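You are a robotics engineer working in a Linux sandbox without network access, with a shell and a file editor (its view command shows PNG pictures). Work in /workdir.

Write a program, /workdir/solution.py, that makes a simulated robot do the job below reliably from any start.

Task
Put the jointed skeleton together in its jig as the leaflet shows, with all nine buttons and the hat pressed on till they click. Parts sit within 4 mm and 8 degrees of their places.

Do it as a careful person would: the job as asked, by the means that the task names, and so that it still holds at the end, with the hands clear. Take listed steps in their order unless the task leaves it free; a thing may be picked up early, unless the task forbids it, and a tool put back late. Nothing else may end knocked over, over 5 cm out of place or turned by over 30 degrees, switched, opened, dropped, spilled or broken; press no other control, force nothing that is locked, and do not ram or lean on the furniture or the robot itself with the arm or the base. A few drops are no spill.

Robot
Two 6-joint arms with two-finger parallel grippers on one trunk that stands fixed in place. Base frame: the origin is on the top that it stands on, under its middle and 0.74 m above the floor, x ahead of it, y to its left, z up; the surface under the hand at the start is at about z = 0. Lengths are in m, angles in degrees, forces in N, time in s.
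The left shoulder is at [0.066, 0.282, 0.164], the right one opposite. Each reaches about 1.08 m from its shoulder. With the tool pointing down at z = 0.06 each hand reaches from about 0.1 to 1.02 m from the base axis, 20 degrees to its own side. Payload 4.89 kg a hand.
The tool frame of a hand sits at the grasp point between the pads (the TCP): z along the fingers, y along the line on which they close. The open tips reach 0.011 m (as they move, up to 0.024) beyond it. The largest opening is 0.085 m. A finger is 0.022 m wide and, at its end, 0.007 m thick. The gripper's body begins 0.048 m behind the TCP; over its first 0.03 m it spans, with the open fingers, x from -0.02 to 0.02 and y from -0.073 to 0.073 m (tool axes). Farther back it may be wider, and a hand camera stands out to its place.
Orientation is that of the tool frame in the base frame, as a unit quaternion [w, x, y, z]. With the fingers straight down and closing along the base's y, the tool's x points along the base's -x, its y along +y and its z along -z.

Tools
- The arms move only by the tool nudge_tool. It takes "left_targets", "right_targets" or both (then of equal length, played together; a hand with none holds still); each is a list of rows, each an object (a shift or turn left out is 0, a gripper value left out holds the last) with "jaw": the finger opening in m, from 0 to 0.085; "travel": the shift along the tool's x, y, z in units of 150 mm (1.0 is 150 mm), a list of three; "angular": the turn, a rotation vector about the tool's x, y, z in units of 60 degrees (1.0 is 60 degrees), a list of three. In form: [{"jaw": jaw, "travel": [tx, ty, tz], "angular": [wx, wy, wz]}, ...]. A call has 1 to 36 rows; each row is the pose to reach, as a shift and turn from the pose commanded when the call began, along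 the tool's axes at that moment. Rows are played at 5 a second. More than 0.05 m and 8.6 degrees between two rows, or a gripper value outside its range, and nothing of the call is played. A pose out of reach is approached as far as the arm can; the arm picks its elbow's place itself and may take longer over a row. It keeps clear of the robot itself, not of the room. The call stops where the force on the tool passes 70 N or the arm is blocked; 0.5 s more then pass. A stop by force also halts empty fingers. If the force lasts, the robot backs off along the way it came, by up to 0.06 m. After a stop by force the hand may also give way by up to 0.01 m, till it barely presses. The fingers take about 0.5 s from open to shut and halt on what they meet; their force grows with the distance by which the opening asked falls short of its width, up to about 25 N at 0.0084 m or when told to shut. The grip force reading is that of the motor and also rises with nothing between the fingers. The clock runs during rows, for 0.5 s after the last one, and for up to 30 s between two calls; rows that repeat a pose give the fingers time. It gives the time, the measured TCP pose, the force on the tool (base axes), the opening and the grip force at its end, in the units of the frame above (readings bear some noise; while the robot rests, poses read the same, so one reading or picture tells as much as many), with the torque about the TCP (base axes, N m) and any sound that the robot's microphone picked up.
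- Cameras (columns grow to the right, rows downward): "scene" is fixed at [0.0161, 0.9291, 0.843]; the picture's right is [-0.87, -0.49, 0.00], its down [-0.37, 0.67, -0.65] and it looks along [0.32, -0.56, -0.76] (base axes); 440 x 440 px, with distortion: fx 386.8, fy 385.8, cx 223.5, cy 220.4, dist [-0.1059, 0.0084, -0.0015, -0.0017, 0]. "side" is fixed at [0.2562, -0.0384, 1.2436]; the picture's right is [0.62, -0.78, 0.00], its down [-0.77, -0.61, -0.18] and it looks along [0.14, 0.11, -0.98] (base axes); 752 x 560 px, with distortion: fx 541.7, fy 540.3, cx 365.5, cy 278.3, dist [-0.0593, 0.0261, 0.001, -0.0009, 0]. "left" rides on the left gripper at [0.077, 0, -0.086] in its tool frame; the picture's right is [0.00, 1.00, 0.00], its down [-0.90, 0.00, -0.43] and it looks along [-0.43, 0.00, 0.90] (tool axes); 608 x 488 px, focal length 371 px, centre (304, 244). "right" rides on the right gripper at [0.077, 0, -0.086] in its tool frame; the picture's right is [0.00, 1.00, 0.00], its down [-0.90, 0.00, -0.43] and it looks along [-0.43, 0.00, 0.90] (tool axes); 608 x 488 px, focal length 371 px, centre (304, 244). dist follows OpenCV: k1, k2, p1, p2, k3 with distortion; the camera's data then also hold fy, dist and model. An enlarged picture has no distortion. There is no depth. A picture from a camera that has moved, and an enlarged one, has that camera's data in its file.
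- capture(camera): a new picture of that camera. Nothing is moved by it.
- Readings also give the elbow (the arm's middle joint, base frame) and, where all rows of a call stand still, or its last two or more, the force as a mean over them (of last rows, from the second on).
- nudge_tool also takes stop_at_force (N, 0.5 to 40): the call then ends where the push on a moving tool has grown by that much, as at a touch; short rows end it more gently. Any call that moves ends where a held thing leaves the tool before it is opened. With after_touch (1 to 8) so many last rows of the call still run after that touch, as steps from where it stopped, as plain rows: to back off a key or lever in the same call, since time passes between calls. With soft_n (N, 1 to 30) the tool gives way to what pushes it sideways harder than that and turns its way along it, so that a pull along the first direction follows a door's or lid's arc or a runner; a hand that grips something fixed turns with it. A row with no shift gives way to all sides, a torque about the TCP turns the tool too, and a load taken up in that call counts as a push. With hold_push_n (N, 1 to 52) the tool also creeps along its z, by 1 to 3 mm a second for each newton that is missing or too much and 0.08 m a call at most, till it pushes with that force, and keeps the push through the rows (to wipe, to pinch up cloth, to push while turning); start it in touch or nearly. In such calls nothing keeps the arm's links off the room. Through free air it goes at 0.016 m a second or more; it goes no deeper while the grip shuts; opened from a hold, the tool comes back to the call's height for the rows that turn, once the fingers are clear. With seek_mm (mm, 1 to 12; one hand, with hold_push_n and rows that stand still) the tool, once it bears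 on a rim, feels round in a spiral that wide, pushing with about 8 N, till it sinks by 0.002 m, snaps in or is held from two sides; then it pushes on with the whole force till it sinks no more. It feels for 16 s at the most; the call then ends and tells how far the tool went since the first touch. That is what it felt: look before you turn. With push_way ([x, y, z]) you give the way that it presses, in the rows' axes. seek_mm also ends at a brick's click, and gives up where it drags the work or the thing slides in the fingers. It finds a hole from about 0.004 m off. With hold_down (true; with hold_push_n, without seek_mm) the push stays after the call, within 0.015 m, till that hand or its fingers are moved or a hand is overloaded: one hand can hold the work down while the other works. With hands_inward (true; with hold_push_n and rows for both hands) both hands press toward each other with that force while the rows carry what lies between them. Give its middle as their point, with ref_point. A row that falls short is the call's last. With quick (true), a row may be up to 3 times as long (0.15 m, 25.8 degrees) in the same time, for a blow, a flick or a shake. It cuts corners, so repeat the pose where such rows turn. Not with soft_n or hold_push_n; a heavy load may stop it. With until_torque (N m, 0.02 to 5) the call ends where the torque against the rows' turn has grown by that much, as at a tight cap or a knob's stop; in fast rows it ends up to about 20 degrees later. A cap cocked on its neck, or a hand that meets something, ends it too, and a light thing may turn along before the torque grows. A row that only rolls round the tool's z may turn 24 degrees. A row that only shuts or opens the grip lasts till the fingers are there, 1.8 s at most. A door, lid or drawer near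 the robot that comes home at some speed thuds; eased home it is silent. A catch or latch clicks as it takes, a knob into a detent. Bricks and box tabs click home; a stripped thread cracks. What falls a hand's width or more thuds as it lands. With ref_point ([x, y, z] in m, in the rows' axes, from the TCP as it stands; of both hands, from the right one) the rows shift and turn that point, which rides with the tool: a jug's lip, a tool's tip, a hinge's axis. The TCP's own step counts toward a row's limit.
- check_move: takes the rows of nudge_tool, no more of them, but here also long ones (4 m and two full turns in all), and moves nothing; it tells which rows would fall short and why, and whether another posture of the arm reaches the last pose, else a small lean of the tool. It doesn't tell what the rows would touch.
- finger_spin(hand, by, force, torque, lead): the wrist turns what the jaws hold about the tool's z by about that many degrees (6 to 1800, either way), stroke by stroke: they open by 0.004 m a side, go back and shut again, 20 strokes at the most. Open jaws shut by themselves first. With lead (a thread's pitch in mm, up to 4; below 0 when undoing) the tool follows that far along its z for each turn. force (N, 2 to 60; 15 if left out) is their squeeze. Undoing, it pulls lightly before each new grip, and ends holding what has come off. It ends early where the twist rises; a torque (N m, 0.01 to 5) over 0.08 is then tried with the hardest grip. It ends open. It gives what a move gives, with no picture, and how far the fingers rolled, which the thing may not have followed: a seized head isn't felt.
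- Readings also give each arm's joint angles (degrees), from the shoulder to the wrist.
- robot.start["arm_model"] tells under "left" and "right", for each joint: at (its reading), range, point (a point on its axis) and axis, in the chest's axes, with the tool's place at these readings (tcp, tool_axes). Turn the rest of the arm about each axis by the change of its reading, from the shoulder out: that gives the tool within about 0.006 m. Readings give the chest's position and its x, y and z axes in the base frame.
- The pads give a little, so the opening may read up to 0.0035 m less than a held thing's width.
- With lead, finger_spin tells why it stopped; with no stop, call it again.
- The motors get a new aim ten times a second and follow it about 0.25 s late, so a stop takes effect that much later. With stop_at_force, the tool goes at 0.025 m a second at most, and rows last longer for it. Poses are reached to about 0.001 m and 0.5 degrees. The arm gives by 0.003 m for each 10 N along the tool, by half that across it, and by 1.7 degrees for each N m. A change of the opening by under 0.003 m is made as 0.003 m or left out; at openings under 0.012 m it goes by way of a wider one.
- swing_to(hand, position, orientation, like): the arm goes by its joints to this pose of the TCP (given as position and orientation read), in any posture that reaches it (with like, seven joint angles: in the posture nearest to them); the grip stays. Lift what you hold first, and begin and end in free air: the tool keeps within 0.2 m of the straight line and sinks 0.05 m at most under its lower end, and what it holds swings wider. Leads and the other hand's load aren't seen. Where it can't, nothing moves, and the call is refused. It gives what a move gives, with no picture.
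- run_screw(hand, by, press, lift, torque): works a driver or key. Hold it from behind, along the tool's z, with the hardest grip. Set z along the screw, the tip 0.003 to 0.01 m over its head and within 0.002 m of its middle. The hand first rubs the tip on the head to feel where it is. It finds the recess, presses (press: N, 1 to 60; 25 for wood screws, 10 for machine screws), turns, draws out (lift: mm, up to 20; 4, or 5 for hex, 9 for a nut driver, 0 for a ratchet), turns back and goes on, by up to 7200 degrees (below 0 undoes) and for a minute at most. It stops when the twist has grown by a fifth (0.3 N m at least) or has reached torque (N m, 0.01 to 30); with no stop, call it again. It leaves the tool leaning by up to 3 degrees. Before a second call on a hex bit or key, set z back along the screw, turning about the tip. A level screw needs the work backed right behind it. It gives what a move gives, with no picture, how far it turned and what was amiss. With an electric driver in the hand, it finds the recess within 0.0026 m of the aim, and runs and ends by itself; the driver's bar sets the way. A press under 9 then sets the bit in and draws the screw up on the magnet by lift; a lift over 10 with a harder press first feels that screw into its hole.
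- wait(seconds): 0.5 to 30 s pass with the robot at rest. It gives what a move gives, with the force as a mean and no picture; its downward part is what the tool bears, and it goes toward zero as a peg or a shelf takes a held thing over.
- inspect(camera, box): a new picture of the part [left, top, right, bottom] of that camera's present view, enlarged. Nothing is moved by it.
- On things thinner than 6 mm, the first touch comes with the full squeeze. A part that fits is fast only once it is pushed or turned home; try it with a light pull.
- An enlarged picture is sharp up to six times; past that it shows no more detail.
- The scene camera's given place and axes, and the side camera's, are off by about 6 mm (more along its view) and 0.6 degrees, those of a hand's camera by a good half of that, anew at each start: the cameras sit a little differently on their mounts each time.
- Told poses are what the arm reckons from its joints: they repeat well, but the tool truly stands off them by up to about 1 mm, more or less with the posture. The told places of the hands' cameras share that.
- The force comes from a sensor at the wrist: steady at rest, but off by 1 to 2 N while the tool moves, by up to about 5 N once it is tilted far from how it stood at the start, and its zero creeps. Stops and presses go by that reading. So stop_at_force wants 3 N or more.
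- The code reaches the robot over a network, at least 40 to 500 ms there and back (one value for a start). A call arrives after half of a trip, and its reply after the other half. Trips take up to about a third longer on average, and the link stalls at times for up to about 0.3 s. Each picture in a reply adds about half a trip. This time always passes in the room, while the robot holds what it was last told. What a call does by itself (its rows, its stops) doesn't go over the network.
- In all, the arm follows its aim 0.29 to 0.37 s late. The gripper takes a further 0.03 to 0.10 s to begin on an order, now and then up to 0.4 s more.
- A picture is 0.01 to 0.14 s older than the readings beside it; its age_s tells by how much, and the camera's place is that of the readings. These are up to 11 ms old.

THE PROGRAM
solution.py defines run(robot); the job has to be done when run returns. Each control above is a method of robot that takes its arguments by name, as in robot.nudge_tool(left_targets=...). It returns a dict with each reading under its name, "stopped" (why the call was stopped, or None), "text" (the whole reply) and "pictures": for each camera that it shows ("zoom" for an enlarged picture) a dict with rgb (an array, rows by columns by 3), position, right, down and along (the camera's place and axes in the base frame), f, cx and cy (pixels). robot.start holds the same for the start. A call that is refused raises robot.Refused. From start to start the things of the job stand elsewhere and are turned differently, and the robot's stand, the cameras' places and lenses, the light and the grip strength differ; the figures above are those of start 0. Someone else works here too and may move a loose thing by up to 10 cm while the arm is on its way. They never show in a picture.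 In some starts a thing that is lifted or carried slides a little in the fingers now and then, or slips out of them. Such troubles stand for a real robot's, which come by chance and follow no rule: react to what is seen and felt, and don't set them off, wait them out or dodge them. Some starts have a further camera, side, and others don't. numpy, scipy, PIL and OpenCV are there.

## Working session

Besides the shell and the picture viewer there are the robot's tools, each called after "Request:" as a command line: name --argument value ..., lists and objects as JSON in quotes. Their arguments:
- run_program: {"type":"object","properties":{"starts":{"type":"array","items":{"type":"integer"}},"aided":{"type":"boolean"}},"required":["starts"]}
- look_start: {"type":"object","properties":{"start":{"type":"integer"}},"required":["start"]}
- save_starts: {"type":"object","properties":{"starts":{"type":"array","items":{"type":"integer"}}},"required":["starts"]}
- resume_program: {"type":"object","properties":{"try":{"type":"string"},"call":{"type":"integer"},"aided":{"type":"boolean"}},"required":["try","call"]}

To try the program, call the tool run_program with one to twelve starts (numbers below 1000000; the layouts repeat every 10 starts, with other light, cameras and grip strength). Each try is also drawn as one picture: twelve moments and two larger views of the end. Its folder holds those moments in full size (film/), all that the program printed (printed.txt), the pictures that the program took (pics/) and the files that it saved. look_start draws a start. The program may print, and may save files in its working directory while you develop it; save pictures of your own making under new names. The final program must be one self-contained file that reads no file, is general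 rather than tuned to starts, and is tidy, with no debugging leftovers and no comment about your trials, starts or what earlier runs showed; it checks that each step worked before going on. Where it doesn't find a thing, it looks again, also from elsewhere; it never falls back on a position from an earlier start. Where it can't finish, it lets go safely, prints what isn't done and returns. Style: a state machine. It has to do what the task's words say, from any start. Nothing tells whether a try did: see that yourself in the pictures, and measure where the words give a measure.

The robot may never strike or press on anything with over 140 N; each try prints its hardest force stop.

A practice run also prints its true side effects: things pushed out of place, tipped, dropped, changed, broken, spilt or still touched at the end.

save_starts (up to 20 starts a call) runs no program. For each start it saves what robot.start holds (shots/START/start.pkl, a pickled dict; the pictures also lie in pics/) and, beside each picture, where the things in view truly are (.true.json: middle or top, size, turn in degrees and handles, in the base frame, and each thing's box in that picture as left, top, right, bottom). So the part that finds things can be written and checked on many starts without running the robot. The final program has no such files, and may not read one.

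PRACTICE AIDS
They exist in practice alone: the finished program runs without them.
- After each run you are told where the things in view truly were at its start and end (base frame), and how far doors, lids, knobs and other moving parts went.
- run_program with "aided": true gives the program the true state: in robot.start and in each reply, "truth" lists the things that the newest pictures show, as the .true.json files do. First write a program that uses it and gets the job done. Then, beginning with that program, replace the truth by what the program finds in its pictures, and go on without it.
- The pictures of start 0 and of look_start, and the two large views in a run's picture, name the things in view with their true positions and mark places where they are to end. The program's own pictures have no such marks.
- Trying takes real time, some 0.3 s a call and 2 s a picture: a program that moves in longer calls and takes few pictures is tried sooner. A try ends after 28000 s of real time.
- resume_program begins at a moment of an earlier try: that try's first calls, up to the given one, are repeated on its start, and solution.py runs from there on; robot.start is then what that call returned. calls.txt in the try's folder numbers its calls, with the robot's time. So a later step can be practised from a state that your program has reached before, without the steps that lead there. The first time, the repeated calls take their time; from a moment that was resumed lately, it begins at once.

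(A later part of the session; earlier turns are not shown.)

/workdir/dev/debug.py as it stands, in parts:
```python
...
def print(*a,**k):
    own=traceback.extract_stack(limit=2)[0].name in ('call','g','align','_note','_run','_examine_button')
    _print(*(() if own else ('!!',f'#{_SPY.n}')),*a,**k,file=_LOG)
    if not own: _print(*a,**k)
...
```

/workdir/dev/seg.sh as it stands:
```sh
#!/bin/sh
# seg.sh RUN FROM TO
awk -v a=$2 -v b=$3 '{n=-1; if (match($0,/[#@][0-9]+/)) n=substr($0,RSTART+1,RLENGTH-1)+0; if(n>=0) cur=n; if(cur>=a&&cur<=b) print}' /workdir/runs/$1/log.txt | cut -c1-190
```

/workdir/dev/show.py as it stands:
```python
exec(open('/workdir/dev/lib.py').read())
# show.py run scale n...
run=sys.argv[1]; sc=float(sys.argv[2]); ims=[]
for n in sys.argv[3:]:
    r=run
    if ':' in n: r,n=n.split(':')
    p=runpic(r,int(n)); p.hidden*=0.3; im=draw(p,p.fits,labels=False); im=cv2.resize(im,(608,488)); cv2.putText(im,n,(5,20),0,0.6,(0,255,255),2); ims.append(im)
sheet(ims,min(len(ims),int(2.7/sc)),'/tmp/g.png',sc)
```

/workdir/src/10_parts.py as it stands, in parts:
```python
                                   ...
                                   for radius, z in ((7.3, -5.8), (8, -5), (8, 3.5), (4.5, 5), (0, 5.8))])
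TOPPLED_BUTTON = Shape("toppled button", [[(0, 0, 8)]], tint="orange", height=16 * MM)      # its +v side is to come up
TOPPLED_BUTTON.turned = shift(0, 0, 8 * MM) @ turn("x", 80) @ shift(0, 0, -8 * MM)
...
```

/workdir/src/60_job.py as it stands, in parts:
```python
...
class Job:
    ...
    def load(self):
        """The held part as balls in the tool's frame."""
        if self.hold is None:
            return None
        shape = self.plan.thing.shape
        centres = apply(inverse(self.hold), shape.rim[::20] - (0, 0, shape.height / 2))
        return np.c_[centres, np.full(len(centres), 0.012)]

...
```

```bash
cd /workdir && for s in 50 51 52 53 54 55 56 57 58 59; do echo == $s; awk '/PRACTICE DROP/{f=1} f' runs/041_start$s/log.txt | grep -E "PRACTICE|BUTTON ->|^!!|ASKEW|turn_over|set_aside|search" | sed -e 's/PRACTICE DROP/DROP <<<<<<</' -e 's/np.True_/T/;s/np.False_/F/;s/True/T/;s/ t0.0//;s/toppled button/TOP/;s/idle=[0-9.]* //;s/ w=16//' -e 's/^\[[0-9.]*s @\([0-9]*\) [0-9]*s\] [a-z ]*: /  @\1 /' | cut -c1-100 | awk -v s=$s 'NR<=(s==56||s==57||s==59?70:26)'; done | head -330
```

```text
== 50
!! #375 neck button: DROP <<<<<<<
  @384 left at (320.8,119.0,14.5 y0.4 t10.0) offers=0 lean=15 cost=11.0 ASKEW
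    pic#390 BUTTON -> ('button', '(319.1,122.0,19.4 y0.4)', T)
  @391 left at (319.1,122.0,19.4 y0.4) offers=0 lean=0 cost=9.4 ASKEW
    pic#397 BUTTON -> ('button', '(319.5,121.4,17.2 y0.4)', T)
  #409 set_aside -> choose
!! #445 left shoulder button: DROP <<<<<<<
  @452 left at (199.7,137.8,11.6 y-0.7 t18.0) offers=0 lean=0 cost=9.4 ASKEW
    pic#458 BUTTON -> ('TOP', '(197.6,133.3,1.1 y-10.0)', T)
  @459 left at (197.6,133.3,1.1 y-10.0) offers=0 lean=0 cost=23.0 ASKEW
    pic#465 BUTTON -> ('TOP', '(198.0,132.7,0.0 y-10.0)', T)
!! #472 left shoulder button: the fingers met something on the way down
  @477 left at (199.1,138.2,11.3 y-0.4 t12.7) offers=0 lean=0 cost=10.4 ASKEW
    pic#483 BUTTON -> ('TOP', '(197.9,133.0,0.0 y-10.0)', T)
  @484 left at (197.9,133.0,0.0 y-10.0) offers=0 lean=0 cost=31.3 ASKEW
    pic#490 BUTTON -> ('TOP', '(197.6,133.2,0.0 y170.0)', T)
  @491 left at (197.6,133.2,0.0 y170.0) offers=0 lean=0 cost=31.0 ASKEW
    pic#498 BUTTON -> ('TOP', '(198.2,133.3,1.0 y-10.0)', T)
  @499 left at (198.2,133.3,1.0 y-10.0) offers=0 lean=0 cost=24.5 ASKEW
    pic#506 BUTTON -> ('TOP', '(197.6,132.7,0.9 y170.0)', T)
  @507 left at (197.6,132.7,0.9 y170.0) offers=0 lean=0 cost=25.4 ASKEW
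    pic#514 BUTTON -> ('TOP', '(198.0,133.0,0.7 y-10.0)', T)
  @515 left at (198.0,133.0,0.7 y-10.0) offers=0 lean=0 cost=27.0 ASKEW
    pic#522 BUTTON -> ('TOP', '(197.6,132.1,2.0 y170.0)', T)
  @523 left at (197.6,132.1,2.0 y170.0) offers=0 lean=0 cost=18.4 ASKEW
    pic#530 BUTTON -> ('TOP', '(198.1,133.2,1.0 y-10.0)', T)
== 51
!! #384 neck button: DROP <<<<<<<
  @391 right at (291.7,-32.8,2.8 y-0.3 t8.6) offers=0 lean=30 cost=62.6 ASKEW
    pic#397 BUTTON -> ('TOP', '(286.7,-42.2,25.6 y30.0)', T)
  @398 right at (286.7,-42.2,25.6 y30.0) offers=3 lean=30 cost=2.1 ASKEW
    pic#405 BUTTON -> ('TOP', '(286.8,-41.7,25.1 y30.0)', T)
  #420 turn_over -> look_nearby
!! #527 right elbow button: DROP <<<<<<<
  @534 right at (399.4,-29.5,10.2 y0.1 t4.8) offers=0 lean=0 cost=9.5 ASKEW
    pic#540 BUTTON -> ('button', '(399.3,-28.9,8.2 y0.1)', T)
  #552 set_aside -> choose
!! #611 right hip button: DROP <<<<<<<
  @618 left at (337.7,-79.3,6.6 y0.0 t1.2) offers=0 lean=30 cost=18.9 ASKEW
    pic#624 BUTTON -> ('TOP', '(335.7,-82.9,33.5 y-40.0)', T)
  @625 left at (335.7,-82.9,33.5 y-40.0) offers=3 lean=30 cost=2.8 ASKEW
    pic#632 BUTTON -> None
!! #633 right hip button: the part is no longer where it was
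  @636 left at (332.0,-86.6,19.5 y-0.0 t3.7) offers=0 lean=15 cost=12.8 ASKEW
    pic#642 BUTTON -> ('TOP', '(335.8,-82.3,35.6 y130.0)', T)
  @643 right at (335.8,-82.3,35.6 y130.0) offers=3 lean=30 cost=3.3 ASKEW
    pic#652 BUTTON -> None
!! #653 right hip button: the part is no longer where it was
  @659 right at (332.1,-81.2,17.5 y-0.0 t1.9) offers=0 lean=30 cost=14.8 ASKEW
    pic#666 BUTTON -> ('button', '(337.5,-82.1,36.6 y-0.0)', T)
  @667 right at (337.5,-82.1,36.6 y-0.0) offers=0 lean=0 cost=11.4 ASKEW
    pic#673 BUTTON -> None
!! #674 right hip button: the part is no longer where it was
== 52
!! #364 neck button: DROP <<<<<<<
  @371 right at (388.9,191.5,15.1 y-0.1 t4.7) offers=0 lean=15 cost=11.4 ASKEW
    pic#377 BUTTON -> ('TOP', '(390.6,192.9,9.7 y179.7)', T)
  @378 right at (390.6,192.9,9.7 y179.7) offers=3 lean=30 cost=3.7 ASKEW
    pic#384 BUTTON -> ('button', '(390.4,194.7,12.1 y179.7)', T)
  @385 right at (390.4,194.7,12.1 y179.7) offers=0 lean=0 cost=9.9 ASKEW
    pic#391 BUTTON -> ('TOP', '(390.9,192.0,10.7 y179.7)', T)
  @392 right at (390.9,192.0,10.7 y179.7) offers=3 lean=30 cost=5.5 ASKEW
    pic#398 BUTTON -> ('button', '(390.3,194.8,12.1 y179.7)', T)
  @399 right at (390.3,194.8,12.1 y179.7) offers=0 lean=0 cost=9.9 ASKEW
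    pic#405 BUTTON -> ('TOP', '(390.7,192.1,10.6 y179.7)', T)
  @406 right at (390.7,192.1,10.6 y179.7) offers=3 lean=30 cost=5.3 ASKEW
    pic#412 BUTTON -> ('button', '(390.2,193.9,12.9 y179.7)', T)
  @413 right at (390.2,193.9,12.9 y179.7) offers=0 lean=0 cost=9.9 ASKEW
    pic#419 BUTTON -> ('TOP', '(390.9,191.9,11.4 y179.7)', T)
  @420 right at (390.9,191.9,11.4 y179.7) offers=3 lean=30 cost=4.2 ASKEW
    pic#426 BUTTON -> ('button', '(390.4,195.1,11.9 y179.7)', T)
  @427 right at (390.4,195.1,11.9 y179.7) offers=0 lean=0 cost=9.9 ASKEW
    pic#433 BUTTON -> ('TOP', '(390.7,192.4,9.6 y179.7)', T)
  @434 right at (390.7,192.4,9.6 y179.7) offers=3 lean=30 cost=4.7 ASKEW
    pic#440 BUTTON -> ('button', '(390.5,195.2,11.9 y179.7)', T)
  @441 right at (390.5,195.2,11.9 y179.7) offers=0 lean=0 cost=9.9 ASKEW
    pic#447 BUTTON -> ('TOP', '(390.7,192.3,9.8 y179.7)', T)
  @448 right at (390.7,192.3,9.8 y179.7) offers=3 lean=30 cost=4.9 ASKEW
    pic#454 BUTTON -> ('button', '(390.3,194.6,12.1 y179.7)', T)
  @455 right at (390.3,194.6,12.1 y179.7) offers=0 lean=0 cost=9.9 ASKEW
== 53
!! #421 neck button: DROP <<<<<<<
  @428 left at (302.2,202.3,22.0 y-0.1 t8.4) offers=0 lean=15 cost=12.1 ASKEW
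    pic#434 BUTTON -> ('button', '(300.9,199.7,24.1 y-0.1)', T)
  #447 set_aside -> choose
  #582 set_aside -> choose
!! #597 left hip button: DROP <<<<<<<
  @604 right at (237.0,90.2,10.5 y-0.3 t10.3) offers=0 lean=30 cost=20.2 ASKEW
    pic#612 BUTTON -> ('button', '(235.9,89.4,10.6 y-0.3)', T)
!! #619 left hip button: the fingers met something on the way down
  @642 right at (236.4,89.4,13.0 y0.0 t5.5) offers=0 lean=30 cost=17.5 ASKEW
    pic#649 BUTTON -> ('button', '(235.5,89.4,9.7 y0.0)', T)
  @650 right at (235.5,89.4,9.7 y0.0) offers=0 lean=15 cost=20.1 ASKEW
    pic#657 BUTTON -> ('button', '(236.2,89.4,9.5 y0.0)', T)
!! #664 left hip button: the fingers met something on the way down
  @669 right at (236.3,89.5,10.0 y0.0 t3.5) offers=0 lean=15 cost=20.1 ASKEW
    pic#676 BUTTON -> ('TOP', '(237.3,87.9,9.4 y-140.0)', T)
  @677 right at (237.3,87.9,9.4 y-140.0) offers=0 lean=15 cost=18.2 ASKEW
    pic#684 BUTTON -> ('button', '(236.1,89.6,8.8 y-140.0)', T)
  @685 right at (236.1,89.6,8.8 y-140.0) offers=0 lean=15 cost=21.2 ASKEW
    pic#691 BUTTON -> ('button', '(236.0,89.4,8.9 y-140.0)', T)
!! #698 left hip button: the fingers met something on the way down
  @703 right at (236.5,89.8,8.5 y-0.0 t6.1) offers=0 lean=15 cost=22.9 ASKEW
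    pic#710 BUTTON -> ('TOP', '(238.0,87.4,9.9 y-130.0)', T)
  @711 right at (238.0,87.4,9.9 y-130.0) offers=0 lean=15 cost=19.8 ASKEW
    pic#718 BUTTON -> ('button', '(236.0,89.6,8.5 y-130.0)', T)
  @719 right at (236.0,89.6,8.5 y-130.0) offers=0 lean=30 cost=22.9 ASKEW
== 54
!! #353 neck button: DROP <<<<<<<
  @360 left at (309.3,232.9,12.7 y-0.1 t3.5) offers=0 lean=0 cost=11.9 ASKEW
    pic#366 BUTTON -> ('button', '(309.7,233.8,7.8 y-0.1)', T)
  @367 left at (309.7,233.8,7.8 y-0.1) offers=0 lean=30 cost=13.6 ASKEW
    pic#373 BUTTON -> ('button', '(308.6,232.6,9.2 y-0.1)', T)
!! #384 neck button: stopped in row 8 (left hand): the held thing left the tool; the commanded pose 
!! #435 left shoulder button: DROP <<<<<<<
  @442 left at (410.3,144.3,6.9 y0.0 t5.5) offers=0 lean=15 cost=29.7 ASKEW
    pic#448 BUTTON -> ('TOP', '(406.8,144.7,7.6 y136.2)', T)
  @449 left at (406.8,144.7,7.6 y136.2) offers=3 lean=30 cost=24.6 ASKEW
    pic#455 BUTTON -> ('TOP', '(406.9,144.9,7.1 y136.2)', T)
!! #460 left shoulder button: the fingers met something on the way down
  @465 left at (406.7,145.5,10.2 y0.1 t4.6) offers=0 lean=45 cost=25.9 ASKEW
    pic#472 BUTTON -> ('TOP', '(407.1,144.8,6.9 y-64.0)', T)
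  @473 right at (407.1,144.8,6.9 y-64.0) offers=3 lean=30 cost=40.0 ASKEW
    pic#483 BUTTON -> None
!! #484 left shoulder button: the part is no longer where it was
  @487 right at (406.0,145.0,7.9 y-0.1 t6.7) offers=0 lean=30 cost=29.0 ASKEW
    pic#494 BUTTON -> ('TOP', '(406.8,144.5,8.2 y137.0)', T)
  @495 right at (406.8,144.5,8.2 y137.0) offers=3 lean=30 cost=24.3 ASKEW
    pic#501 BUTTON -> ('TOP', '(407.2,144.4,7.1 y137.0)', T)
!! #506 left shoulder button: the fingers met something on the way down
  @511 right at (404.7,143.4,17.4 y0.1 t6.0) offers=0 lean=30 cost=16.9 ASKEW
    pic#517 BUTTON -> ('TOP', '(406.9,144.2,7.4 y117.6)', T)
  @518 left at (406.9,144.2,7.4 y117.6) offers=3 lean=30 cost=32.4 ASKEW
    pic#527 BUTTON -> ('TOP', '(407.5,145.0,6.7 y117.6)', T)
== 55
!! #428 right shoulder button: DROP <<<<<<<
  @435 left at (428.0,103.8,10.1 y-1.9 t21.2) offers=0 lean=15 cost=12.7 ASKEW
    pic#441 BUTTON -> ('TOP', '(425.4,102.8,8.8 y-20.0)', T)
  @442 left at (425.4,102.8,8.8 y-20.0) offers=0 lean=15 cost=17.9 ASKEW
    pic#448 BUTTON -> ('TOP', '(425.7,103.1,9.0 y-20.0)', T)
  #462 set_aside -> choose
!! #476 right shoulder button: the part doesn't lie right in the fingers
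  @483 left at (338.1,163.5,13.0 y0.2 t14.5) offers=0 lean=15 cost=13.2 ASKEW
    pic#489 BUTTON -> ('TOP', '(338.1,162.0,17.4 y0.0)', T)
  @490 left at (338.1,162.0,17.4 y0.0) offers=3 lean=30 cost=2.7 ASKEW
    pic#496 BUTTON -> None
!! #497 right shoulder button: the part is no longer where it was
  @500 left at (338.0,162.8,13.6 y0.1 t10.1) offers=0 lean=15 cost=14.0 ASKEW
    pic#506 BUTTON -> ('TOP', '(338.2,162.0,17.0 y0.0)', T)
  @507 right at (338.2,162.0,17.0 y0.0) offers=3 lean=30 cost=5.5 ASKEW
    pic#517 BUTTON -> None
!! #518 right shoulder button: the part is no longer where it was
  @521 right at (339.3,163.3,14.1 y-0.2 t11.4) offers=0 lean=15 cost=14.3 ASKEW
    pic#528 BUTTON -> ('TOP', '(339.1,162.5,17.2 y0.0)', T)
  @529 right at (339.1,162.5,17.2 y0.0) offers=3 lean=30 cost=7.5 ASKEW
    pic#536 BUTTON -> None
!! #537 right shoulder button: the part is no longer where it was
  @540 right at (338.7,161.5,7.8 y0.1 t14.1) offers=0 lean=15 cost=33.7 ASKEW
    pic#547 BUTTON -> ('TOP', '(339.2,162.6,17.0 y0.0)', T)
  @548 left at (339.2,162.6,17.0 y0.0) offers=3 lean=30 cost=8.7 ASKEW
    pic#558 BUTTON -> None
== 56
!! #360 neck button: DROP <<<<<<<
  @367 left at (300.5,266.8,19.3 y-0.1 t5.1) offers=0 lean=0 cost=10.3 ASKEW
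    pic#373 BUTTON -> ('button', '(301.1,268.8,8.2 y-0.1)', T)
  @374 left at (301.1,268.8,8.2 y-0.1) offers=0 lean=0 cost=9.4 ASKEW
    pic#380 BUTTON -> ('button', '(301.6,269.0,7.9 y-0.1)', T)
  #395 set_aside -> choose
!! #432 left shoulder button: DROP <<<<<<<
    pic#445 BUTTON -> ('TOP', '(191.8,166.2,0.0 y90.0)', T)
  @446 left at (191.8,166.2,0.0 y90.0) offers=0 lean=0 cost=9.4 ASKEW
    pic#452 BUTTON -> ('TOP', '(191.8,166.4,0.0 y90.0)', T)
  #465 set_aside -> choose
!! #573 left hip button: DROP <<<<<<<
  @580 right at (340.5,-49.0,13.7 y-0.1 t5.8) offers=0 lean=0 cost=9.5 ASKEW
    pic#586 BUTTON -> ('button', '(340.6,-49.6,8.9 y-0.1)', T)
  @587 right at (340.6,-49.6,8.9 y-0.1) offers=0 lean=0 cost=9.5 ASKEW
    pic#593 BUTTON -> ('button', '(340.5,-49.6,9.0 y-0.1)', T)
  #608 set_aside -> choose
    pic#634 BUTTON -> ('TOP', '(172.9,181.5,0.0 y150.0)', T)
  @635 left at (172.9,181.5,0.0 y150.0) offers=3 lean=30 cost=2.0 ASKEW
    pic#645 BUTTON -> ('TOP', '(171.8,180.7,0.0 y150.0)', T)
  #660 turn_over -> look_nearby
  @663 left at (134.6,148.6,12.8 y-0.3 t9.0) offers=0 lean=0 cost=8.3 ASKEW
    pic#669 BUTTON -> ('TOP', '(139.4,151.0,0.5 y100.0)', T)
  @670 left at (139.4,151.0,0.5 y100.0) offers=3 lean=30 cost=0.7 ASKEW
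    pic#676 BUTTON -> ('TOP', '(139.8,150.8,0.0 y100.0)', T)
  #688 turn_over -> look_nearby
!! #703 right hip button: DROP <<<<<<<
  #750 set_aside -> choose
!! #767 left knee button: DROP <<<<<<<
  @776 left at (280.1,25.5,13.8 y-0.2 t6.4) offers=0 lean=15 cost=12.1 ASKEW
    pic#782 BUTTON -> ('button', '(279.8,25.8,9.7 y-0.2)', T)
  @783 left at (279.8,25.8,9.7 y-0.2) offers=0 lean=15 cost=12.1 ASKEW
    pic#789 BUTTON -> ('button', '(279.7,25.6,9.5 y-0.2)', T)
  #804 set_aside -> choose
    pic#832 BUTTON -> ('button', '(487.8,19.3,1.9 y0.0)', T)
  @833 left at (487.8,19.3,1.9 y0.0) offers=0 lean=30 cost=12.0 ASKEW
    pic#839 BUTTON -> ('button', '(488.1,19.1,1.4 y0.0)', T)
  #852 set_aside -> choose
!! #867 right knee button: DROP <<<<<<<
!! #932 The skeleton is put together.
== 57
!! #333 neck button: DROP <<<<<<<
  @340 right at (373.5,293.3,5.6 y-0.0 t1.6) offers=0 lean=0 cost=13.0 ASKEW
    pic#346 BUTTON -> ('TOP', '(372.0,289.9,7.0 y135.0)', T)
  @347 right at (372.0,289.9,7.0 y135.0) offers=3 lean=30 cost=5.9 ASKEW
    pic#355 BUTTON -> ('TOP', '(371.6,289.5,7.2 y135.0)', T)
  #371 turn_over -> look_nearby
  @376 right at (348.9,366.5,20.1 y1.8 t18.4) offers=0 lean=0 cost=9.8 ASKEW
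    pic#382 BUTTON -> ('TOP', '(355.4,361.9,1.2 y-140.0)', T)
  @383 right at (355.4,361.9,1.2 y-140.0) offers=3 lean=30 cost=2.2 ASKEW
    pic#389 BUTTON -> ('TOP', '(354.5,363.1,0.0 y40.0)', T)
  @390 right at (354.5,363.1,0.0 y40.0) offers=0 lean=0 cost=10.2 ASKEW
    pic#396 BUTTON -> ('TOP', '(355.7,362.6,0.1 y-130.0)', T)
  @397 right at (355.7,362.6,0.1 y-130.0) offers=3 lean=30 cost=2.2 ASKEW
    pic#403 BUTTON -> ('TOP', '(355.7,362.0,0.1 y40.0)', T)
  @404 right at (355.7,362.0,0.1 y40.0) offers=0 lean=0 cost=10.2 ASKEW
    pic#410 BUTTON -> ('TOP', '(355.9,362.1,0.5 y40.0)', T)
  #425 set_aside -> choose
!! #466 left shoulder button: DROP <<<<<<<
  @473 right at (269.9,139.9,22.3 y-0.0 t1.9) offers=0 lean=0 cost=10.9 ASKEW
    pic#479 BUTTON -> ('button', '(269.9,139.8,25.7 y-0.0)', T)
  @480 right at (269.9,139.8,25.7 y-0.0) offers=0 lean=0 cost=9.6 ASKEW
    pic#486 BUTTON -> ('button', '(269.9,140.3,24.7 y-0.0)', T)
  #501 set_aside -> choose
!! #541 right shoulder button: DROP <<<<<<<
  @548 right at (357.5,84.1,15.2 y0.0 t3.0) offers=0 lean=0 cost=10.4 ASKEW
    pic#554 BUTTON -> ('button', '(357.1,84.0,17.7 y0.0)', T)
  #569 set_aside -> choose
!! #607 left elbow button: DROP <<<<<<<
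!! #650 right elbow button: DROP <<<<<<<
  @657 left at (454.4,205.6,17.9 y-0.1 t5.9) offers=0 lean=0 cost=9.5 ASKEW
    pic#663 BUTTON -> ('button', '(457.0,208.1,10.0 y-0.1)', T)
  @664 left at (457.0,208.1,10.0 y-0.1) offers=0 lean=0 cost=9.5 ASKEW
    pic#670 BUTTON -> ('button', '(456.8,208.2,9.1 y-0.1)', T)
  #684 set_aside -> choose
!! #718 left hip button: DROP <<<<<<<
  @725 left at (329.7,144.5,14.6 y0.0 t1.8) offers=0 lean=0 cost=10.9 ASKEW
    pic#731 BUTTON -> ('button', '(327.9,143.6,16.6 y0.0)', T)
  #746 set_aside -> choose
    pic#778 BUTTON -> ('TOP', '(348.8,360.1,0.5 y90.0)', T)
  @779 right at (348.8,360.1,0.5 y90.0) offers=3 lean=30 cost=2.1 ASKEW
    pic#785 BUTTON -> ('TOP', '(350.1,360.0,0.0 y90.0)', T)
  #802 turn_over -> look_nearby
!! #855 left knee button: DROP <<<<<<<
  @865 right at (410.9,-45.0,10.9 y0.0 t1.6) offers=0 lean=15 cost=14.1 ASKEW
    pic#871 BUTTON -> ('button', '(410.8,-44.8,9.6 y0.0)', T)
  #887 set_aside -> choose
  #926 set_aside -> choose
!! #976 hat: the part doesn't go down on its seat
!! #993 The skeleton is put together.
== 58
!! #344 neck button: DROP <<<<<<<
  @351 right at (394.0,121.2,4.1 y0.1 t4.0) offers=0 lean=0 cost=18.0 ASKEW
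    pic#357 BUTTON -> ('TOP', '(391.4,121.2,8.0 y-134.9)', T)
  @358 right at (391.4,121.2,8.0 y-134.9) offers=3 lean=30 cost=4.0 ASKEW
    pic#364 BUTTON -> ('TOP', '(391.3,121.5,7.1 y-134.9)', T)
  #377 turn_over -> look_nearby
  @380 right at (533.1,91.5,12.3 y-0.5 t15.1) offers=0 lean=0 cost=9.8 ASKEW
    pic#387 BUTTON -> ('TOP', '(527.3,91.6,0.1 y90.0)', T)
  @388 right at (527.3,91.6,0.1 y90.0) offers=3 lean=30 cost=1.8 ASKEW
    pic#394 BUTTON -> ('TOP', '(526.7,91.4,0.3 y-90.0)', T)
  @395 right at (526.7,91.4,0.3 y-90.0) offers=0 lean=0 cost=11.1 ASKEW
    pic#401 BUTTON -> ('TOP', '(527.3,91.6,0.1 y90.0)', T)
  @402 right at (527.3,91.6,0.1 y90.0) offers=3 lean=30 cost=1.8 ASKEW
    pic#408 BUTTON -> ('TOP', '(527.3,91.5,0.1 y-90.0)', T)
  @409 right at (527.3,91.5,0.1 y-90.0) offers=0 lean=0 cost=11.6 ASKEW
    pic#415 BUTTON -> ('TOP', '(527.1,91.5,0.1 y90.0)', T)
  @416 right at (527.1,91.5,0.1 y90.0) offers=3 lean=30 cost=1.8 ASKEW
    pic#422 BUTTON -> ('TOP', '(527.0,91.7,0.5 y-90.0)', T)
  @423 right at (527.0,91.7,0.5 y-90.0) offers=0 lean=0 cost=11.2 ASKEW
    pic#429 BUTTON -> ('TOP', '(527.5,91.3,0.0 y90.0)', T)
  @430 right at (527.5,91.3,0.0 y90.0) offers=3 lean=30 cost=1.8 ASKEW
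    pic#436 BUTTON -> ('TOP', '(526.6,91.8,0.7 y-90.0)', T)
  @437 right at (526.6,91.8,0.7 y-90.0) offers=0 lean=0 cost=10.9 ASKEW
    pic#443 BUTTON -> ('TOP', '(527.1,91.6,0.3 y90.0)', T)
  @444 right at (527.1,91.6,0.3 y90.0) offers=3 lean=30 cost=1.8 ASKEW
    pic#450 BUTTON -> ('TOP', '(527.2,91.4,0.0 y-90.0)', T)
== 59
!! #368 left shoulder button: DROP <<<<<<<
  @375 left at (352.7,62.9,14.2 y0.2 t8.0) offers=0 lean=15 cost=11.0 ASKEW
    pic#381 BUTTON -> ('button', '(350.6,64.9,18.1 y0.2)', T)
  @382 left at (350.6,64.9,18.1 y0.2) offers=0 lean=0 cost=9.5 ASKEW
    pic#388 BUTTON -> ('button', '(350.4,65.2,16.9 y0.2)', T)
  #401 set_aside -> choose
!! #528 right hip button: DROP <<<<<<<
  @535 left at (415.5,30.3,8.7 y-0.0 t3.9) offers=0 lean=0 cost=9.6 ASKEW
    pic#541 BUTTON -> ('button', '(414.5,30.5,8.0 y-0.0)', T)
  #554 set_aside -> choose
!! #590 left knee button: DROP <<<<<<<
  @599 left at (242.1,-23.5,11.5 y-0.0 t0.7) offers=0 lean=0 cost=9.5 ASKEW
    pic#605 BUTTON -> ('button', '(241.8,-23.3,9.3 y-0.0)', T)
  #617 set_aside -> choose
!! #658 right knee button: DROP <<<<<<<
  @665 right at (420.6,-23.3,12.3 y-0.3 t8.7) offers=0 lean=0 cost=9.5 ASKEW
    pic#671 BUTTON -> ('button', '(420.5,-23.9,9.5 y-0.3)', T)
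  #683 set_aside -> choose
  @714 right at (361.2,-512.6,1.0 y15.0 t2.4) offers=0 lean=0 w=36 cost=8.6 ASKEW
  @724 right at (361.6,-512.2,-0.2 y15.0 t1.8) offers=0 lean=0 w=36 cost=8.6 ASKEW
  @734 right at (361.2,-512.5,0.1 y15.0 t1.8) offers=0 lean=0 w=36 cost=8.6 ASKEW
  @744 right at (361.4,-512.3,-0.1 y15.0 t2.1) offers=0 lean=0 w=36 cost=8.6 ASKEW
  #766 set_aside -> choose
  @774 right at (347.3,-499.1,0.7 y-165.4 t2.5) offers=0 lean=0 w=36 cost=9.6 ASKEW
!! #803 The skeleton is put together.
```

```bash
cd /workdir && for r in runs/0{2,3}*_start*; do [ -f $r/log.txt ] || continue; if grep -q "PRACTICE" $r/log.txt; then continue; fi; e=$(grep -c "put together" $r/log.txt); l=$(grep "^!!" $r/log.txt | grep -E "left the tool" | sed -e 's/^!! #[0-9]* //' -e 's/: stopped.*//' | tr '\n' ','); echo "$(basename $r) ok=$e $l"; done | awk '{n++} /,/{print} END{print n}'
```

```text
021_start53 ok=1 rib cage,skull,
021_start54 ok=1 hat,
022_start50 ok=0 left shin,
022_start51 ok=1 rib cage,
022_start63 ok=1 rib cage,
025_start50 ok=1 hat,
032_start70 ok=1 left forearm,right shin,right thigh,
032_start71 ok=1 skull,right knee button,
032_start73 ok=1 right shin,
032_start76 ok=1 skull,
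032_start79 ok=0 left forearm,
036_start83 ok=0 rib cage,
038_start103 ok=1 rib cage,right shin,right knee button,
038_start95 ok=1 right thigh,
56
```

```bash
cd /workdir && dev/seg.sh 041_start54 527 800 | grep -v "short \|remeasure" | sed -e 's/np.True_/T/;s/toppled button/TOP/' | cut -c1-150 | head -120
```

```text
    pic#527 BUTTON -> ('TOP', '(407.5,145.0,6.7 y117.6 t0.0)', True)
    #531 l n=11 [6] -> p=[396.9 139.4  35.5] F=[0.5, -0.9, 0.6] w=0.0235  STOP
    #537 l n=20 [3] -> p=[521.5 136.8  24.6] F=[1.0, -0.9, -0.2] w=0.0157  
    #538 l n=2 [3] -> p=[521.6 136.8  24.1] F=[0.8, -1.3, 0.6] w=0.0157  STOP
  #540 turn_over -> look_nearby
  #543 look_nearby -> choose
[926.1s @543 1194s] left shoulder button: left at (530.4,122.0,3.3 y0.5 t11.3) offers=0 lean=0 w=16 idle=60.0 cost=12.5 ASKEW
    pic#546 examine_button/button: d=[-0.42  2.49 -0.23] rot=[-0. -0. -0.] match=0.38 share=1.00
    pic#549 BUTTON -> ('TOP', '(529.3,124.2,0.0 y-150.0 t0.0)', True)
[936.5s @550 1205s] left shoulder button: left at (529.3,124.2,0.0 y-150.0 t0.0) offers=0 lean=0 w=16 idle=60.0 cost=16.4 ASKEW
    pic#553 examine_button/button: d=[-0.76  0.12 -0.02] rot=[-0.    0.   -0.01] match=0.46 share=1.00
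    pic#556 BUTTON -> ('TOP', '(529.3,124.3,0.3 y-150.0 t0.0)', True)
    #560 l n=10 [6] -> p=[529.3 124.1  25.3] F=[0.2, -0.1, 0.2] w=0.0232  
    #566 l n=12 [3] -> p=[439.9 359.5  24.7] F=[0.6, 0.7, 1.0] w=0.0157  STOP
  #568 set_aside -> choose
[964.4s @568 1229s] left shoulder button: left at (498.5,172.2,0.0 y-0.0 t0.0) offers=3 lean=0 w=16 idle=60.0 cost=1.6
    pic#571 examine_button/button: d=[-0.49 -0.48 -0.04] rot=[ 0. -0.  0.] match=1.00 share=1.00
    #574 l n=6 [6] -> p=[499.1 171.7  26.5] F=[0.1, 0.5, 0.5] w=0.0227  
    pic#579 sight/button: d=[-0. -0. -0.] rot=[-0. -0. -0.] match=0.00 share=0.28
!! #579 left shoulder button: the part doesn't lie right in the fingers
  #581 recover -> set_aside
    #585 l n=12 [3] -> p=[170.3 178.5  23.5] F=[0.0, -0.1, 1.4] w=0.0112  STOP
  #587 set_aside -> choose
  #590 measure -> choose
[996.9s @590 1257s] left shoulder button: left at (518.9,-23.7,0.0 y0.0 t0.0) offers=3 lean=0 w=16 idle=60.0 cost=1.6
    pic#593 examine_button/button: d=[-0.09  0.64 -0.04] rot=[ 0. -0. -0.] match=1.00 share=1.00
    #596 l n=5 [6] -> p=[519.5 -23.5  27.2] F=[-0.1, 0.0, 0.9] w=0.0227  
    pic#601 sight/button: d=[-0.45  1.04 -0.02] rot=[-0. -0.  0.] match=1.00 share=0.44
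    pic#601 sight/assembly: d=[-0.73 -0.93 -0.02] rot=[-0.04  0.02  0.47] match=0.39 share=0.25
    #606 l n=6 [7] -> p=[299.1 171.6  51. ] F=[-0.5, -0.2, 3.5] w=0.0157  
    #607 l n=3 [25] -> p=[298.6 171.9  49.1] F=[-4.2, 1.9, 16.0] w=0.0157  
    #616 l n=12 [40] -> p=[300.1 172.3  57.8] F=[-5.8, 2.0, 31.9] w=0.0  
  #619 press -> check
    pic#620 check/assembly: d=[ 0.03 -0.62  0.01] rot=[-0.02  0.03 -0.11] match=0.42 share=0.42
    pic#620 check/button: d=[-2.94  0.64 -0.02] rot=[-0.1   0.41  0.  ] match=1.00 share=1.00
    pic#620 check/button: d=[-2.91  0.64 -0.01] rot=[-0.  0. -0.] match=1.00 share=1.00
[1039.8s @620 1296s] right shoulder button: left at (446.5,-162.7,0.0 y-0.0 t0.0) offers=3 lean=0 w=16 idle=60.0 cost=0.7
    pic#623 examine_button/button: d=[ 0.05  0.06 -0.03] rot=[-0. -0. -0.] match=1.00 share=1.00
    #629 l n=5 [6] -> p=[ 446.7 -163.3   26.7] F=[-0.7, -0.5, 0.8] w=0.0227  
!! #635 right shoulder button: PRACTICE DROP
  #636 recover -> look_nearby
  #646 look_nearby -> choose
  #649 measure -> choose
[1079.5s @649 1329s] right shoulder button: left at (363.9,96.6,4.1 y-0.2 t13.5) offers=0 lean=30 w=16 idle=60.0 cost=46.3 ASKEW
    pic#652 examine_button/button: d=[-1.4   0.2  -0.48] rot=[ 0.   -0.   -0.01] match=0.28 share=1.00
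    pic#655 BUTTON -> ('TOP', '(364.1,96.9,9.3 y90.0 t0.0)', True)
[1088.3s @656 1337s] right shoulder button: left at (364.1,96.9,9.3 y90.0 t0.0) offers=0 lean=30 w=16 idle=60.0 cost=24.7 ASKEW
    pic#659 examine_button/button: d=[-6.65  4.29  3.74] rot=[ 0. -0.  0.] match=0.22 share=1.00
    pic#662 BUTTON -> None
!! #663 right shoulder button: the part is no longer where it was
  #663 recover -> look_nearby
  #666 look_nearby -> choose
[1102.0s @666 1349s] right shoulder button: left at (360.4,96.7,13.7 y0.2 t19.6) offers=0 lean=0 w=16 idle=60.0 cost=12.0 ASKEW
    pic#669 examine_button/button: d=[-5.78 -0.23 -0.35] rot=[-0.    0.    0.01] match=0.46 share=1.00
    pic#672 BUTTON -> ('TOP', '(364.1,97.3,10.4 y-80.0 t0.0)', True)
[1112.5s @673 1359s] right shoulder button: left at (364.1,97.3,10.4 y-80.0 t0.0) offers=3 lean=30 w=16 idle=60.0 cost=19.2 ASKEW
    pic#676 examine_button/button: d=[-3.02  0.89  1.7 ] rot=[ 0. -0.  0.] match=0.44 share=1.00
    pic#679 BUTTON -> ('TOP', '(358.0,94.3,8.9 y-160.0 t0.0)', True)
[1123.5s @680 1368s] right shoulder button: left at (358.0,94.3,8.9 y-160.0 t0.0) offers=0 lean=0 w=16 idle=60.0 cost=25.1 ASKEW
    pic#683 examine_button/button: d=[-5.5   6.31  0.03] rot=[0. 0. 0.] match=0.34 share=1.00
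    pic#686 BUTTON -> ('TOP', '(363.9,97.2,10.4 y-90.0 t0.0)', True)
[1133.4s @687 1377s] right shoulder button: left at (363.9,97.2,10.4 y-90.0 t0.0) offers=0 lean=15 w=16 idle=60.0 cost=19.7 ASKEW
    pic#690 examine_button/button: d=[ 2.2   3.81 -0.57] rot=[0. 0. 0.] match=0.42 share=1.00
    pic#693 BUTTON -> None
!! #694 right shoulder button: the part is no longer where it was
  #694 recover -> look_nearby
  #697 look_nearby -> choose
[1146.2s @697 1390s] right shoulder button: left at (360.8,96.5,13.2 y0.4 t20.4) offers=0 lean=15 w=16 idle=60.0 cost=13.1 ASKEW
    pic#700 examine_button/button: d=[-3.49  0.18  0.31] rot=[ 0. -0. -0.] match=0.28 share=1.00
    pic#703 BUTTON -> ('TOP', '(364.1,97.3,9.8 y-90.0 t0.0)', True)
[1156.6s @704 1399s] right shoulder button: left at (364.1,97.3,9.8 y-90.0 t0.0) offers=0 lean=30 w=16 idle=60.0 cost=23.4 ASKEW
    pic#707 examine_button/button: d=[-6.32  4.07  3.58] rot=[-0. -0. -0.] match=0.18 share=1.00
    pic#710 BUTTON -> None
!! #711 right shoulder button: the part is no longer where it was
  #711 recover -> look_nearby
  #714 look_nearby -> choose
[1170.2s @714 1412s] right shoulder button: left at (361.4,96.9,12.5 y-0.0 t16.0) offers=0 lean=0 w=16 idle=60.0 cost=13.3 ASKEW
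    pic#717 examine_button/button: d=[-5.53 -0.71 -0.17] rot=[-0.    0.    0.01] match=0.42 share=1.00
    pic#720 BUTTON -> ('TOP', '(364.2,97.6,11.1 y-90.0 t0.0)', True)
[1181.1s @721 1422s] right shoulder button: left at (364.2,97.6,11.1 y-90.0 t0.0) offers=0 lean=15 w=16 idle=60.0 cost=20.9 ASKEW
    pic#724 examine_button/button: d=[-1.99  0.59 -0.56] rot=[ 0.  0. -0.] match=0.28 share=1.00
    pic#727 BUTTON -> ('TOP', '(364.0,96.6,9.9 y-90.0 t0.0)', True)
    #734 l n=10 [6] -> p=[358.2  96.   53.1] F=[0.6, -0.6, 1.4] w=0.0232  STOP
!! #734 right shoulder button: the fingers met something on the way down
  #736 recover -> look_nearby
  #739 look_nearby -> choose
[1206.4s @739 1444s] right shoulder button: left at (368.8,97.1,21.5 y-0.1 t9.5) offers=0 lean=0 w=16 idle=60.0 cost=13.5 ASKEW
    pic#742 examine_button/button: d=[-3.37 -3.59 -0.41] rot=[-0.  0. -0.] match=0.38 share=1.00
    pic#745 BUTTON -> ('TOP', '(363.7,97.6,10.8 y90.0 t0.0)', True)
[1215.1s @746 1452s] right shoulder button: left at (363.7,97.6,10.8 y90.0 t0.0) offers=0 lean=15 w=16 idle=60.0 cost=21.9 ASKEW
    pic#749 examine_button/button: d=[ 3.05  1.97 -0.73] rot=[0. 0. 0.] match=0.38 share=1.00
    pic#752 BUTTON -> ('TOP', '(366.2,97.2,9.6 y-70.0 t0.0)', True)
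[1223.6s @753 1459s] right shoulder button: left at (366.2,97.2,9.6 y-70.0 t0.0) offers=0 lean=30 w=16 idle=60.0 cost=26.8 ASKEW
    pic#756 examine_button/button: d=[3.74 0.38 2.12] rot=[-0. -0.  0.] match=0.24 share=1.00
    pic#759 BUTTON -> ('TOP', '(363.3,96.7,10.4 y-90.0 t0.0)', True)
    #763 l n=11 [6] -> p=[372.1  96.2  47.5] F=[0.7, 1.5, 0.7] w=0.0232  STOP
!! #763 right shoulder button: the fingers met something on the way down
  #765 recover -> look_nearby
  #768 look_nearby -> choose
[1243.0s @768 1475s] right shoulder button: left at (362.2,96.4,8.4 y-0.6 t19.5) offers=0 lean=15 w=16 idle=60.0 cost=21.5 ASKEW
    pic#771 examine_button/button: d=[-4.84  0.19  0.26] rot=[0. 0. 0.] match=0.32 share=1.00
    pic#774 BUTTON -> ('TOP', '(364.3,97.0,9.2 y-90.0 t0.0)', True)
[1255.0s @775 1484s] right shoulder button: left at (364.3,97.0,9.2 y-90.0 t0.0) offers=0 lean=30 w=16 idle=60.0 cost=30.4 ASKEW
    pic#779 examine_button/button: d=[-0.71  0.37 -0.47] rot=[-0. -0.  0.] match=0.26 share=1.00
    pic#782 BUTTON -> ('TOP', '(363.9,96.7,9.2 y-90.0 t0.0)', True)
    #789 l n=11 [6] -> p=[351.5  96.1  53.5] F=[0.2, -1.9, 1.3] w=0.0224  STOP
!! #789 right shoulder button: the fingers met something on the way down
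!! #792 Not done: right shoulder button, left elbow button, right elbow button, left hip button, right hip button, left knee button, right knee button
END clock 1275.1 calls 792 pics 150 1498s
```

```bash
cd /workdir && python3 dev/show.py 041_start54 0.66 521 524 527 542 579 601 2>&1 | tail -3; dev/seg.sh 041_start54 516 545 | cut -c1-170
```

```text
    p=runpic(r,int(n)); p.hidden*=0.3; im=draw(p,p.fits,labels=False); im=cv2.resize(im,(608,488)); cv2.putText(im,n,(5,20),0,0.6,(0,255,255),2); ims.append(im)
  File "<string>", line 36, in runpic
ValueError: 521 is not in list
    pic#517 BUTTON -> ('toppled button', '(406.9,144.2,7.4 y117.6 t0.0)', True)
[885.4s @518 1162s] left shoulder button: left at (406.9,144.2,7.4 y117.6 t0.0) offers=3 lean=30 w=16 idle=60.0 cost=32.4 ASKEW
    pic#524 examine_button/button: d=[-4.12  0.18  2.27] rot=[ 0. -0.  0.] match=0.18 share=1.00
    pic#527 BUTTON -> ('toppled button', '(407.5,145.0,6.7 y117.6 t0.0)', True)
    #531 l n=11 [6] -> p=[396.9 139.4  35.5] F=[0.5, -0.9, 0.6] w=0.0235  STOP
       short 3.5 side [0.73 0.02]
    #537 l n=20 [3] -> p=[521.5 136.8  24.6] F=[1.0, -0.9, -0.2] w=0.0157  
    #538 l n=2 [3] -> p=[521.6 136.8  24.1] F=[0.8, -1.3, 0.6] w=0.0157  STOP
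  #540 turn_over -> look_nearby
  #543 look_nearby -> choose
[926.1s @543 1194s] left shoulder button: left at (530.4,122.0,3.3 y0.5 t11.3) offers=0 lean=0 w=16 idle=60.0 cost=12.5 ASKEW
```

```bash
cd /workdir && python3 -c "
import pickle
L=pickle.load(open('runs/041_start54/log.pkl','rb')); print([p['n'] for p in L['pics'] if 500<p['n']<625])"; python3 dev/show.py 041_start54 0.8 524 527 543 579 590 601 2>&1 | tail -3
```

```text
[501, 511, 514, 517, 524, 527, 543, 546, 549, 553, 556, 571, 579, 590, 593, 601, 620, 623]
```

View /tmp/g.png

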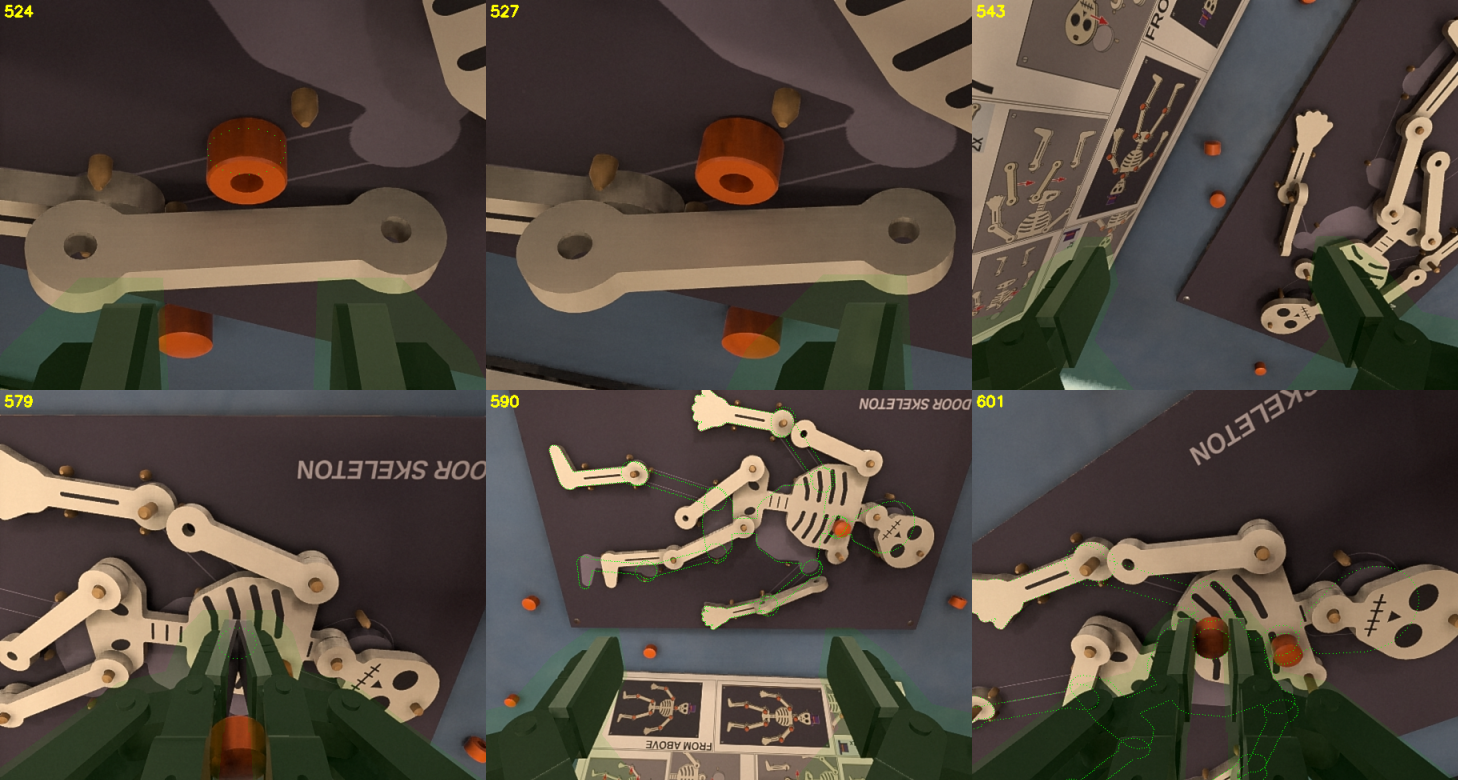

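```bash
cd /workdir && dev/seg.sh 041_start54 366 512 | grep -v "examine_button/\|look_nearby ->" | sed -e 's/np.True_/T/;s/toppled button/TOP/' | cut -c1-160; python3 -c "
import pickle
L=pickle.load(open('runs/041_start54/log.pkl','rb')); print([p['n'] for p in L['pics'] if 365<p['n']<512])"
```

```text
    pic#366 BUTTON -> ('button', '(309.7,233.8,7.8 y-0.1 t0.0)', T)
[649.0s @367 923s] neck button: left at (309.7,233.8,7.8 y-0.1 t0.0) offers=0 lean=30 w=16 idle=60.0 cost=13.6 ASKEW
    pic#373 BUTTON -> ('button', '(308.6,232.6,9.2 y-0.1 t0.0)', T)
    #380 l n=8 [6] -> p=[311.4 234.7  36.5] F=[1.0, 1.1, 0.0] w=0.0232  
       short -0.3 side [-0.22 -0.43]
    #384 l n=8 [] -> p=[331.2 391.1  75.1] F=[-0.5, -0.1, 0.2] w=0.0  stopped in row 8 (left hand): the held thing left the tool; the commanded pose is now the 
!! #384 neck button: stopped in row 8 (left hand): the held thing left the tool; the commanded pose is now the measured one
  #385 recover -> look_nearby
    pic#394 remeasure/assembly: d=[-0.97  0.81  0.79] rot=[-0.02 -0.06  0.46] match=0.30 share=0.82
  #394 measure -> choose
[684.5s @394 964s] neck button: left at (515.2,508.4,-0.0 y0.0 t0.0) offers=3 lean=0 w=16 idle=60.0 cost=2.5
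    #402 l n=5 [6] -> p=[514.9 509.1  26.7] F=[0.5, 0.4, 0.7] w=0.0227  
       short -0.1 side [ 0.09 -0.47]
    pic#407 sight/button: d=[0.28 1.16 0.01] rot=[ 0.  0. -0.] match=1.00 share=0.46
    pic#407 sight/assembly: d=[-0.22 -0.5   0.04] rot=[ 0.    0.   -0.06] match=0.18 share=0.28
    #409 l n=6 [7] -> p=[346.1 193.7  50.9] F=[-0.4, -0.1, 3.4] w=0.016  
       short 0.9 side [ 0.17 -0.02]
    #410 l n=3 [25] -> p=[346.8 193.6  49.7] F=[-1.8, 0.9, 15.1] w=0.016  
       short 4.9 side [ 0.39 -0.21]
    #419 l n=12 [40] -> p=[346.1 193.9  58.3] F=[-5.5, -0.3, 32.1] w=0.0  
       short 12.1 side [0.16 0.46]
  #422 press -> check
    pic#423 check/assembly: d=[ 0.03 -0.5   0.26] rot=[ 0.02 -0.02 -0.04] match=0.23 share=0.40
    pic#423 check/button: d=[0.92 0.69 0.39] rot=[-0.62  0.74 -0.  ] match=1.00 share=1.00
    pic#423 check/button: d=[ 1.14  0.71 -0.  ] rot=[-0.  0. -0.] match=1.00 share=1.00
[726.4s @423 1010s] left shoulder button: left at (523.6,351.3,0.0 y-0.0 t0.0) offers=3 lean=0 w=16 idle=60.0 cost=0.5
    #429 l n=5 [6] -> p=[523.3 351.6  26.6] F=[-0.3, -0.5, 0.9] w=0.0227  
       short -0.2 side [-0.22 -0.15]
!! #435 left shoulder button: PRACTICE DROP
  #436 recover -> look_nearby
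    pic#442 remeasure/assembly: d=[-0.06 -0.14  0.07] rot=[ 0.02 -0.07  0.01] match=0.36 share=0.81
  #442 measure -> choose
[752.7s @442 1035s] left shoulder button: left at (410.3,144.3,6.9 y0.0 t5.5) offers=0 lean=15 w=16 idle=60.0 cost=29.7 ASKEW
    pic#448 BUTTON -> ('TOP', '(406.8,144.7,7.6 y136.2 t0.0)', True)
[761.4s @449 1049s] left shoulder button: left at (406.8,144.7,7.6 y136.2 t0.0) offers=3 lean=30 w=16 idle=60.0 cost=24.6 ASKEW
    pic#455 BUTTON -> ('TOP', '(406.9,144.9,7.1 y136.2 t0.0)', True)
    #460 l n=11 [6] -> p=[395.8 133.8  40.5] F=[0.1, -2.2, 0.9] w=0.0235  STOP
       short 9.3 side [-0.2  -0.38]
!! #460 left shoulder button: the fingers met something on the way down
  #462 recover -> look_nearby
[788.5s @465 1072s] left shoulder button: left at (406.7,145.5,10.2 y0.1 t4.6) offers=0 lean=45 w=16 idle=60.0 cost=25.9 ASKEW
    pic#472 BUTTON -> ('TOP', '(407.1,144.8,6.9 y-64.0 t0.0)', True)
[814.3s @473 1093s] left shoulder button: right at (407.1,144.8,6.9 y-64.0 t0.0) offers=3 lean=30 w=16 idle=60.0 cost=40.0 ASKEW
    pic#483 BUTTON -> None
!! #484 left shoulder button: the part is no longer where it was
  #484 recover -> look_nearby
[831.7s @487 1110s] left shoulder button: right at (406.0,145.0,7.9 y-0.1 t6.7) offers=0 lean=30 w=16 idle=60.0 cost=29.0 ASKEW
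    pic#494 BUTTON -> ('TOP', '(406.8,144.5,8.2 y137.0 t0.0)', True)
[842.5s @495 1123s] left shoulder button: right at (406.8,144.5,8.2 y137.0 t0.0) offers=3 lean=30 w=16 idle=60.0 cost=24.3 ASKEW
    pic#501 BUTTON -> ('TOP', '(407.2,144.4,7.1 y137.0 t0.0)', True)
    #506 r n=11 [6] -> p=[397.  132.6  40.7] F=[0.9, -0.6, 2.3] w=0.0227  STOP
       short 9.5 side [0.04 0.61]
!! #506 left shoulder button: the fingers met something on the way down
  #508 recover -> look_nearby
[865.0s @511 1142s] left shoulder button: right at (404.7,143.4,17.4 y0.1 t6.0) offers=0 lean=30 w=16 idle=60.0 cost=16.9 ASKEW
[366, 370, 373, 388, 389, 390, 391, 394, 397, 407, 423, 426, 439, 442, 445, 448, 452, 455, 465, 469, 472, 480, 483, 487, 491, 494, 498, 501, 511]
```

```bash
cd /workdir && python3 dev/show.py 041_start54 0.8 363 370 373 394 2>&1 | tail -3; dev/seg.sh 041_start54 376 385 | cut -c1-160; sed -n 376,386p runs/041_start54/calls.txt | cut -c1-200
```

```text
    #380 l n=8 [6] -> p=[311.4 234.7  36.5] F=[1.0, 1.1, 0.0] w=0.0232  
       short -0.3 side [-0.22 -0.43]
    #384 l n=8 [] -> p=[331.2 391.1  75.1] F=[-0.5, -0.1, 0.2] w=0.0  stopped in row 8 (left hand): the held thing left the tool; the commanded pose is now the 
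!! #384 neck button: stopped in row 8 (left hand): the held thing left the tool; the commanded pose is now the measured one
  #385 recover -> look_nearby
376 654.9 s nudge_tool
377 656.1 s nudge_tool
378 657.3 s nudge_tool
379 658.6 s nudge_tool
380 661.0 s nudge_tool
381 662.4 s nudge_tool
382 664.2 s nudge_tool
383 664.9 s check_move
384 667.7 s nudge_tool
385 668.9 s nudge_tool
386 669.1 s check_move
```

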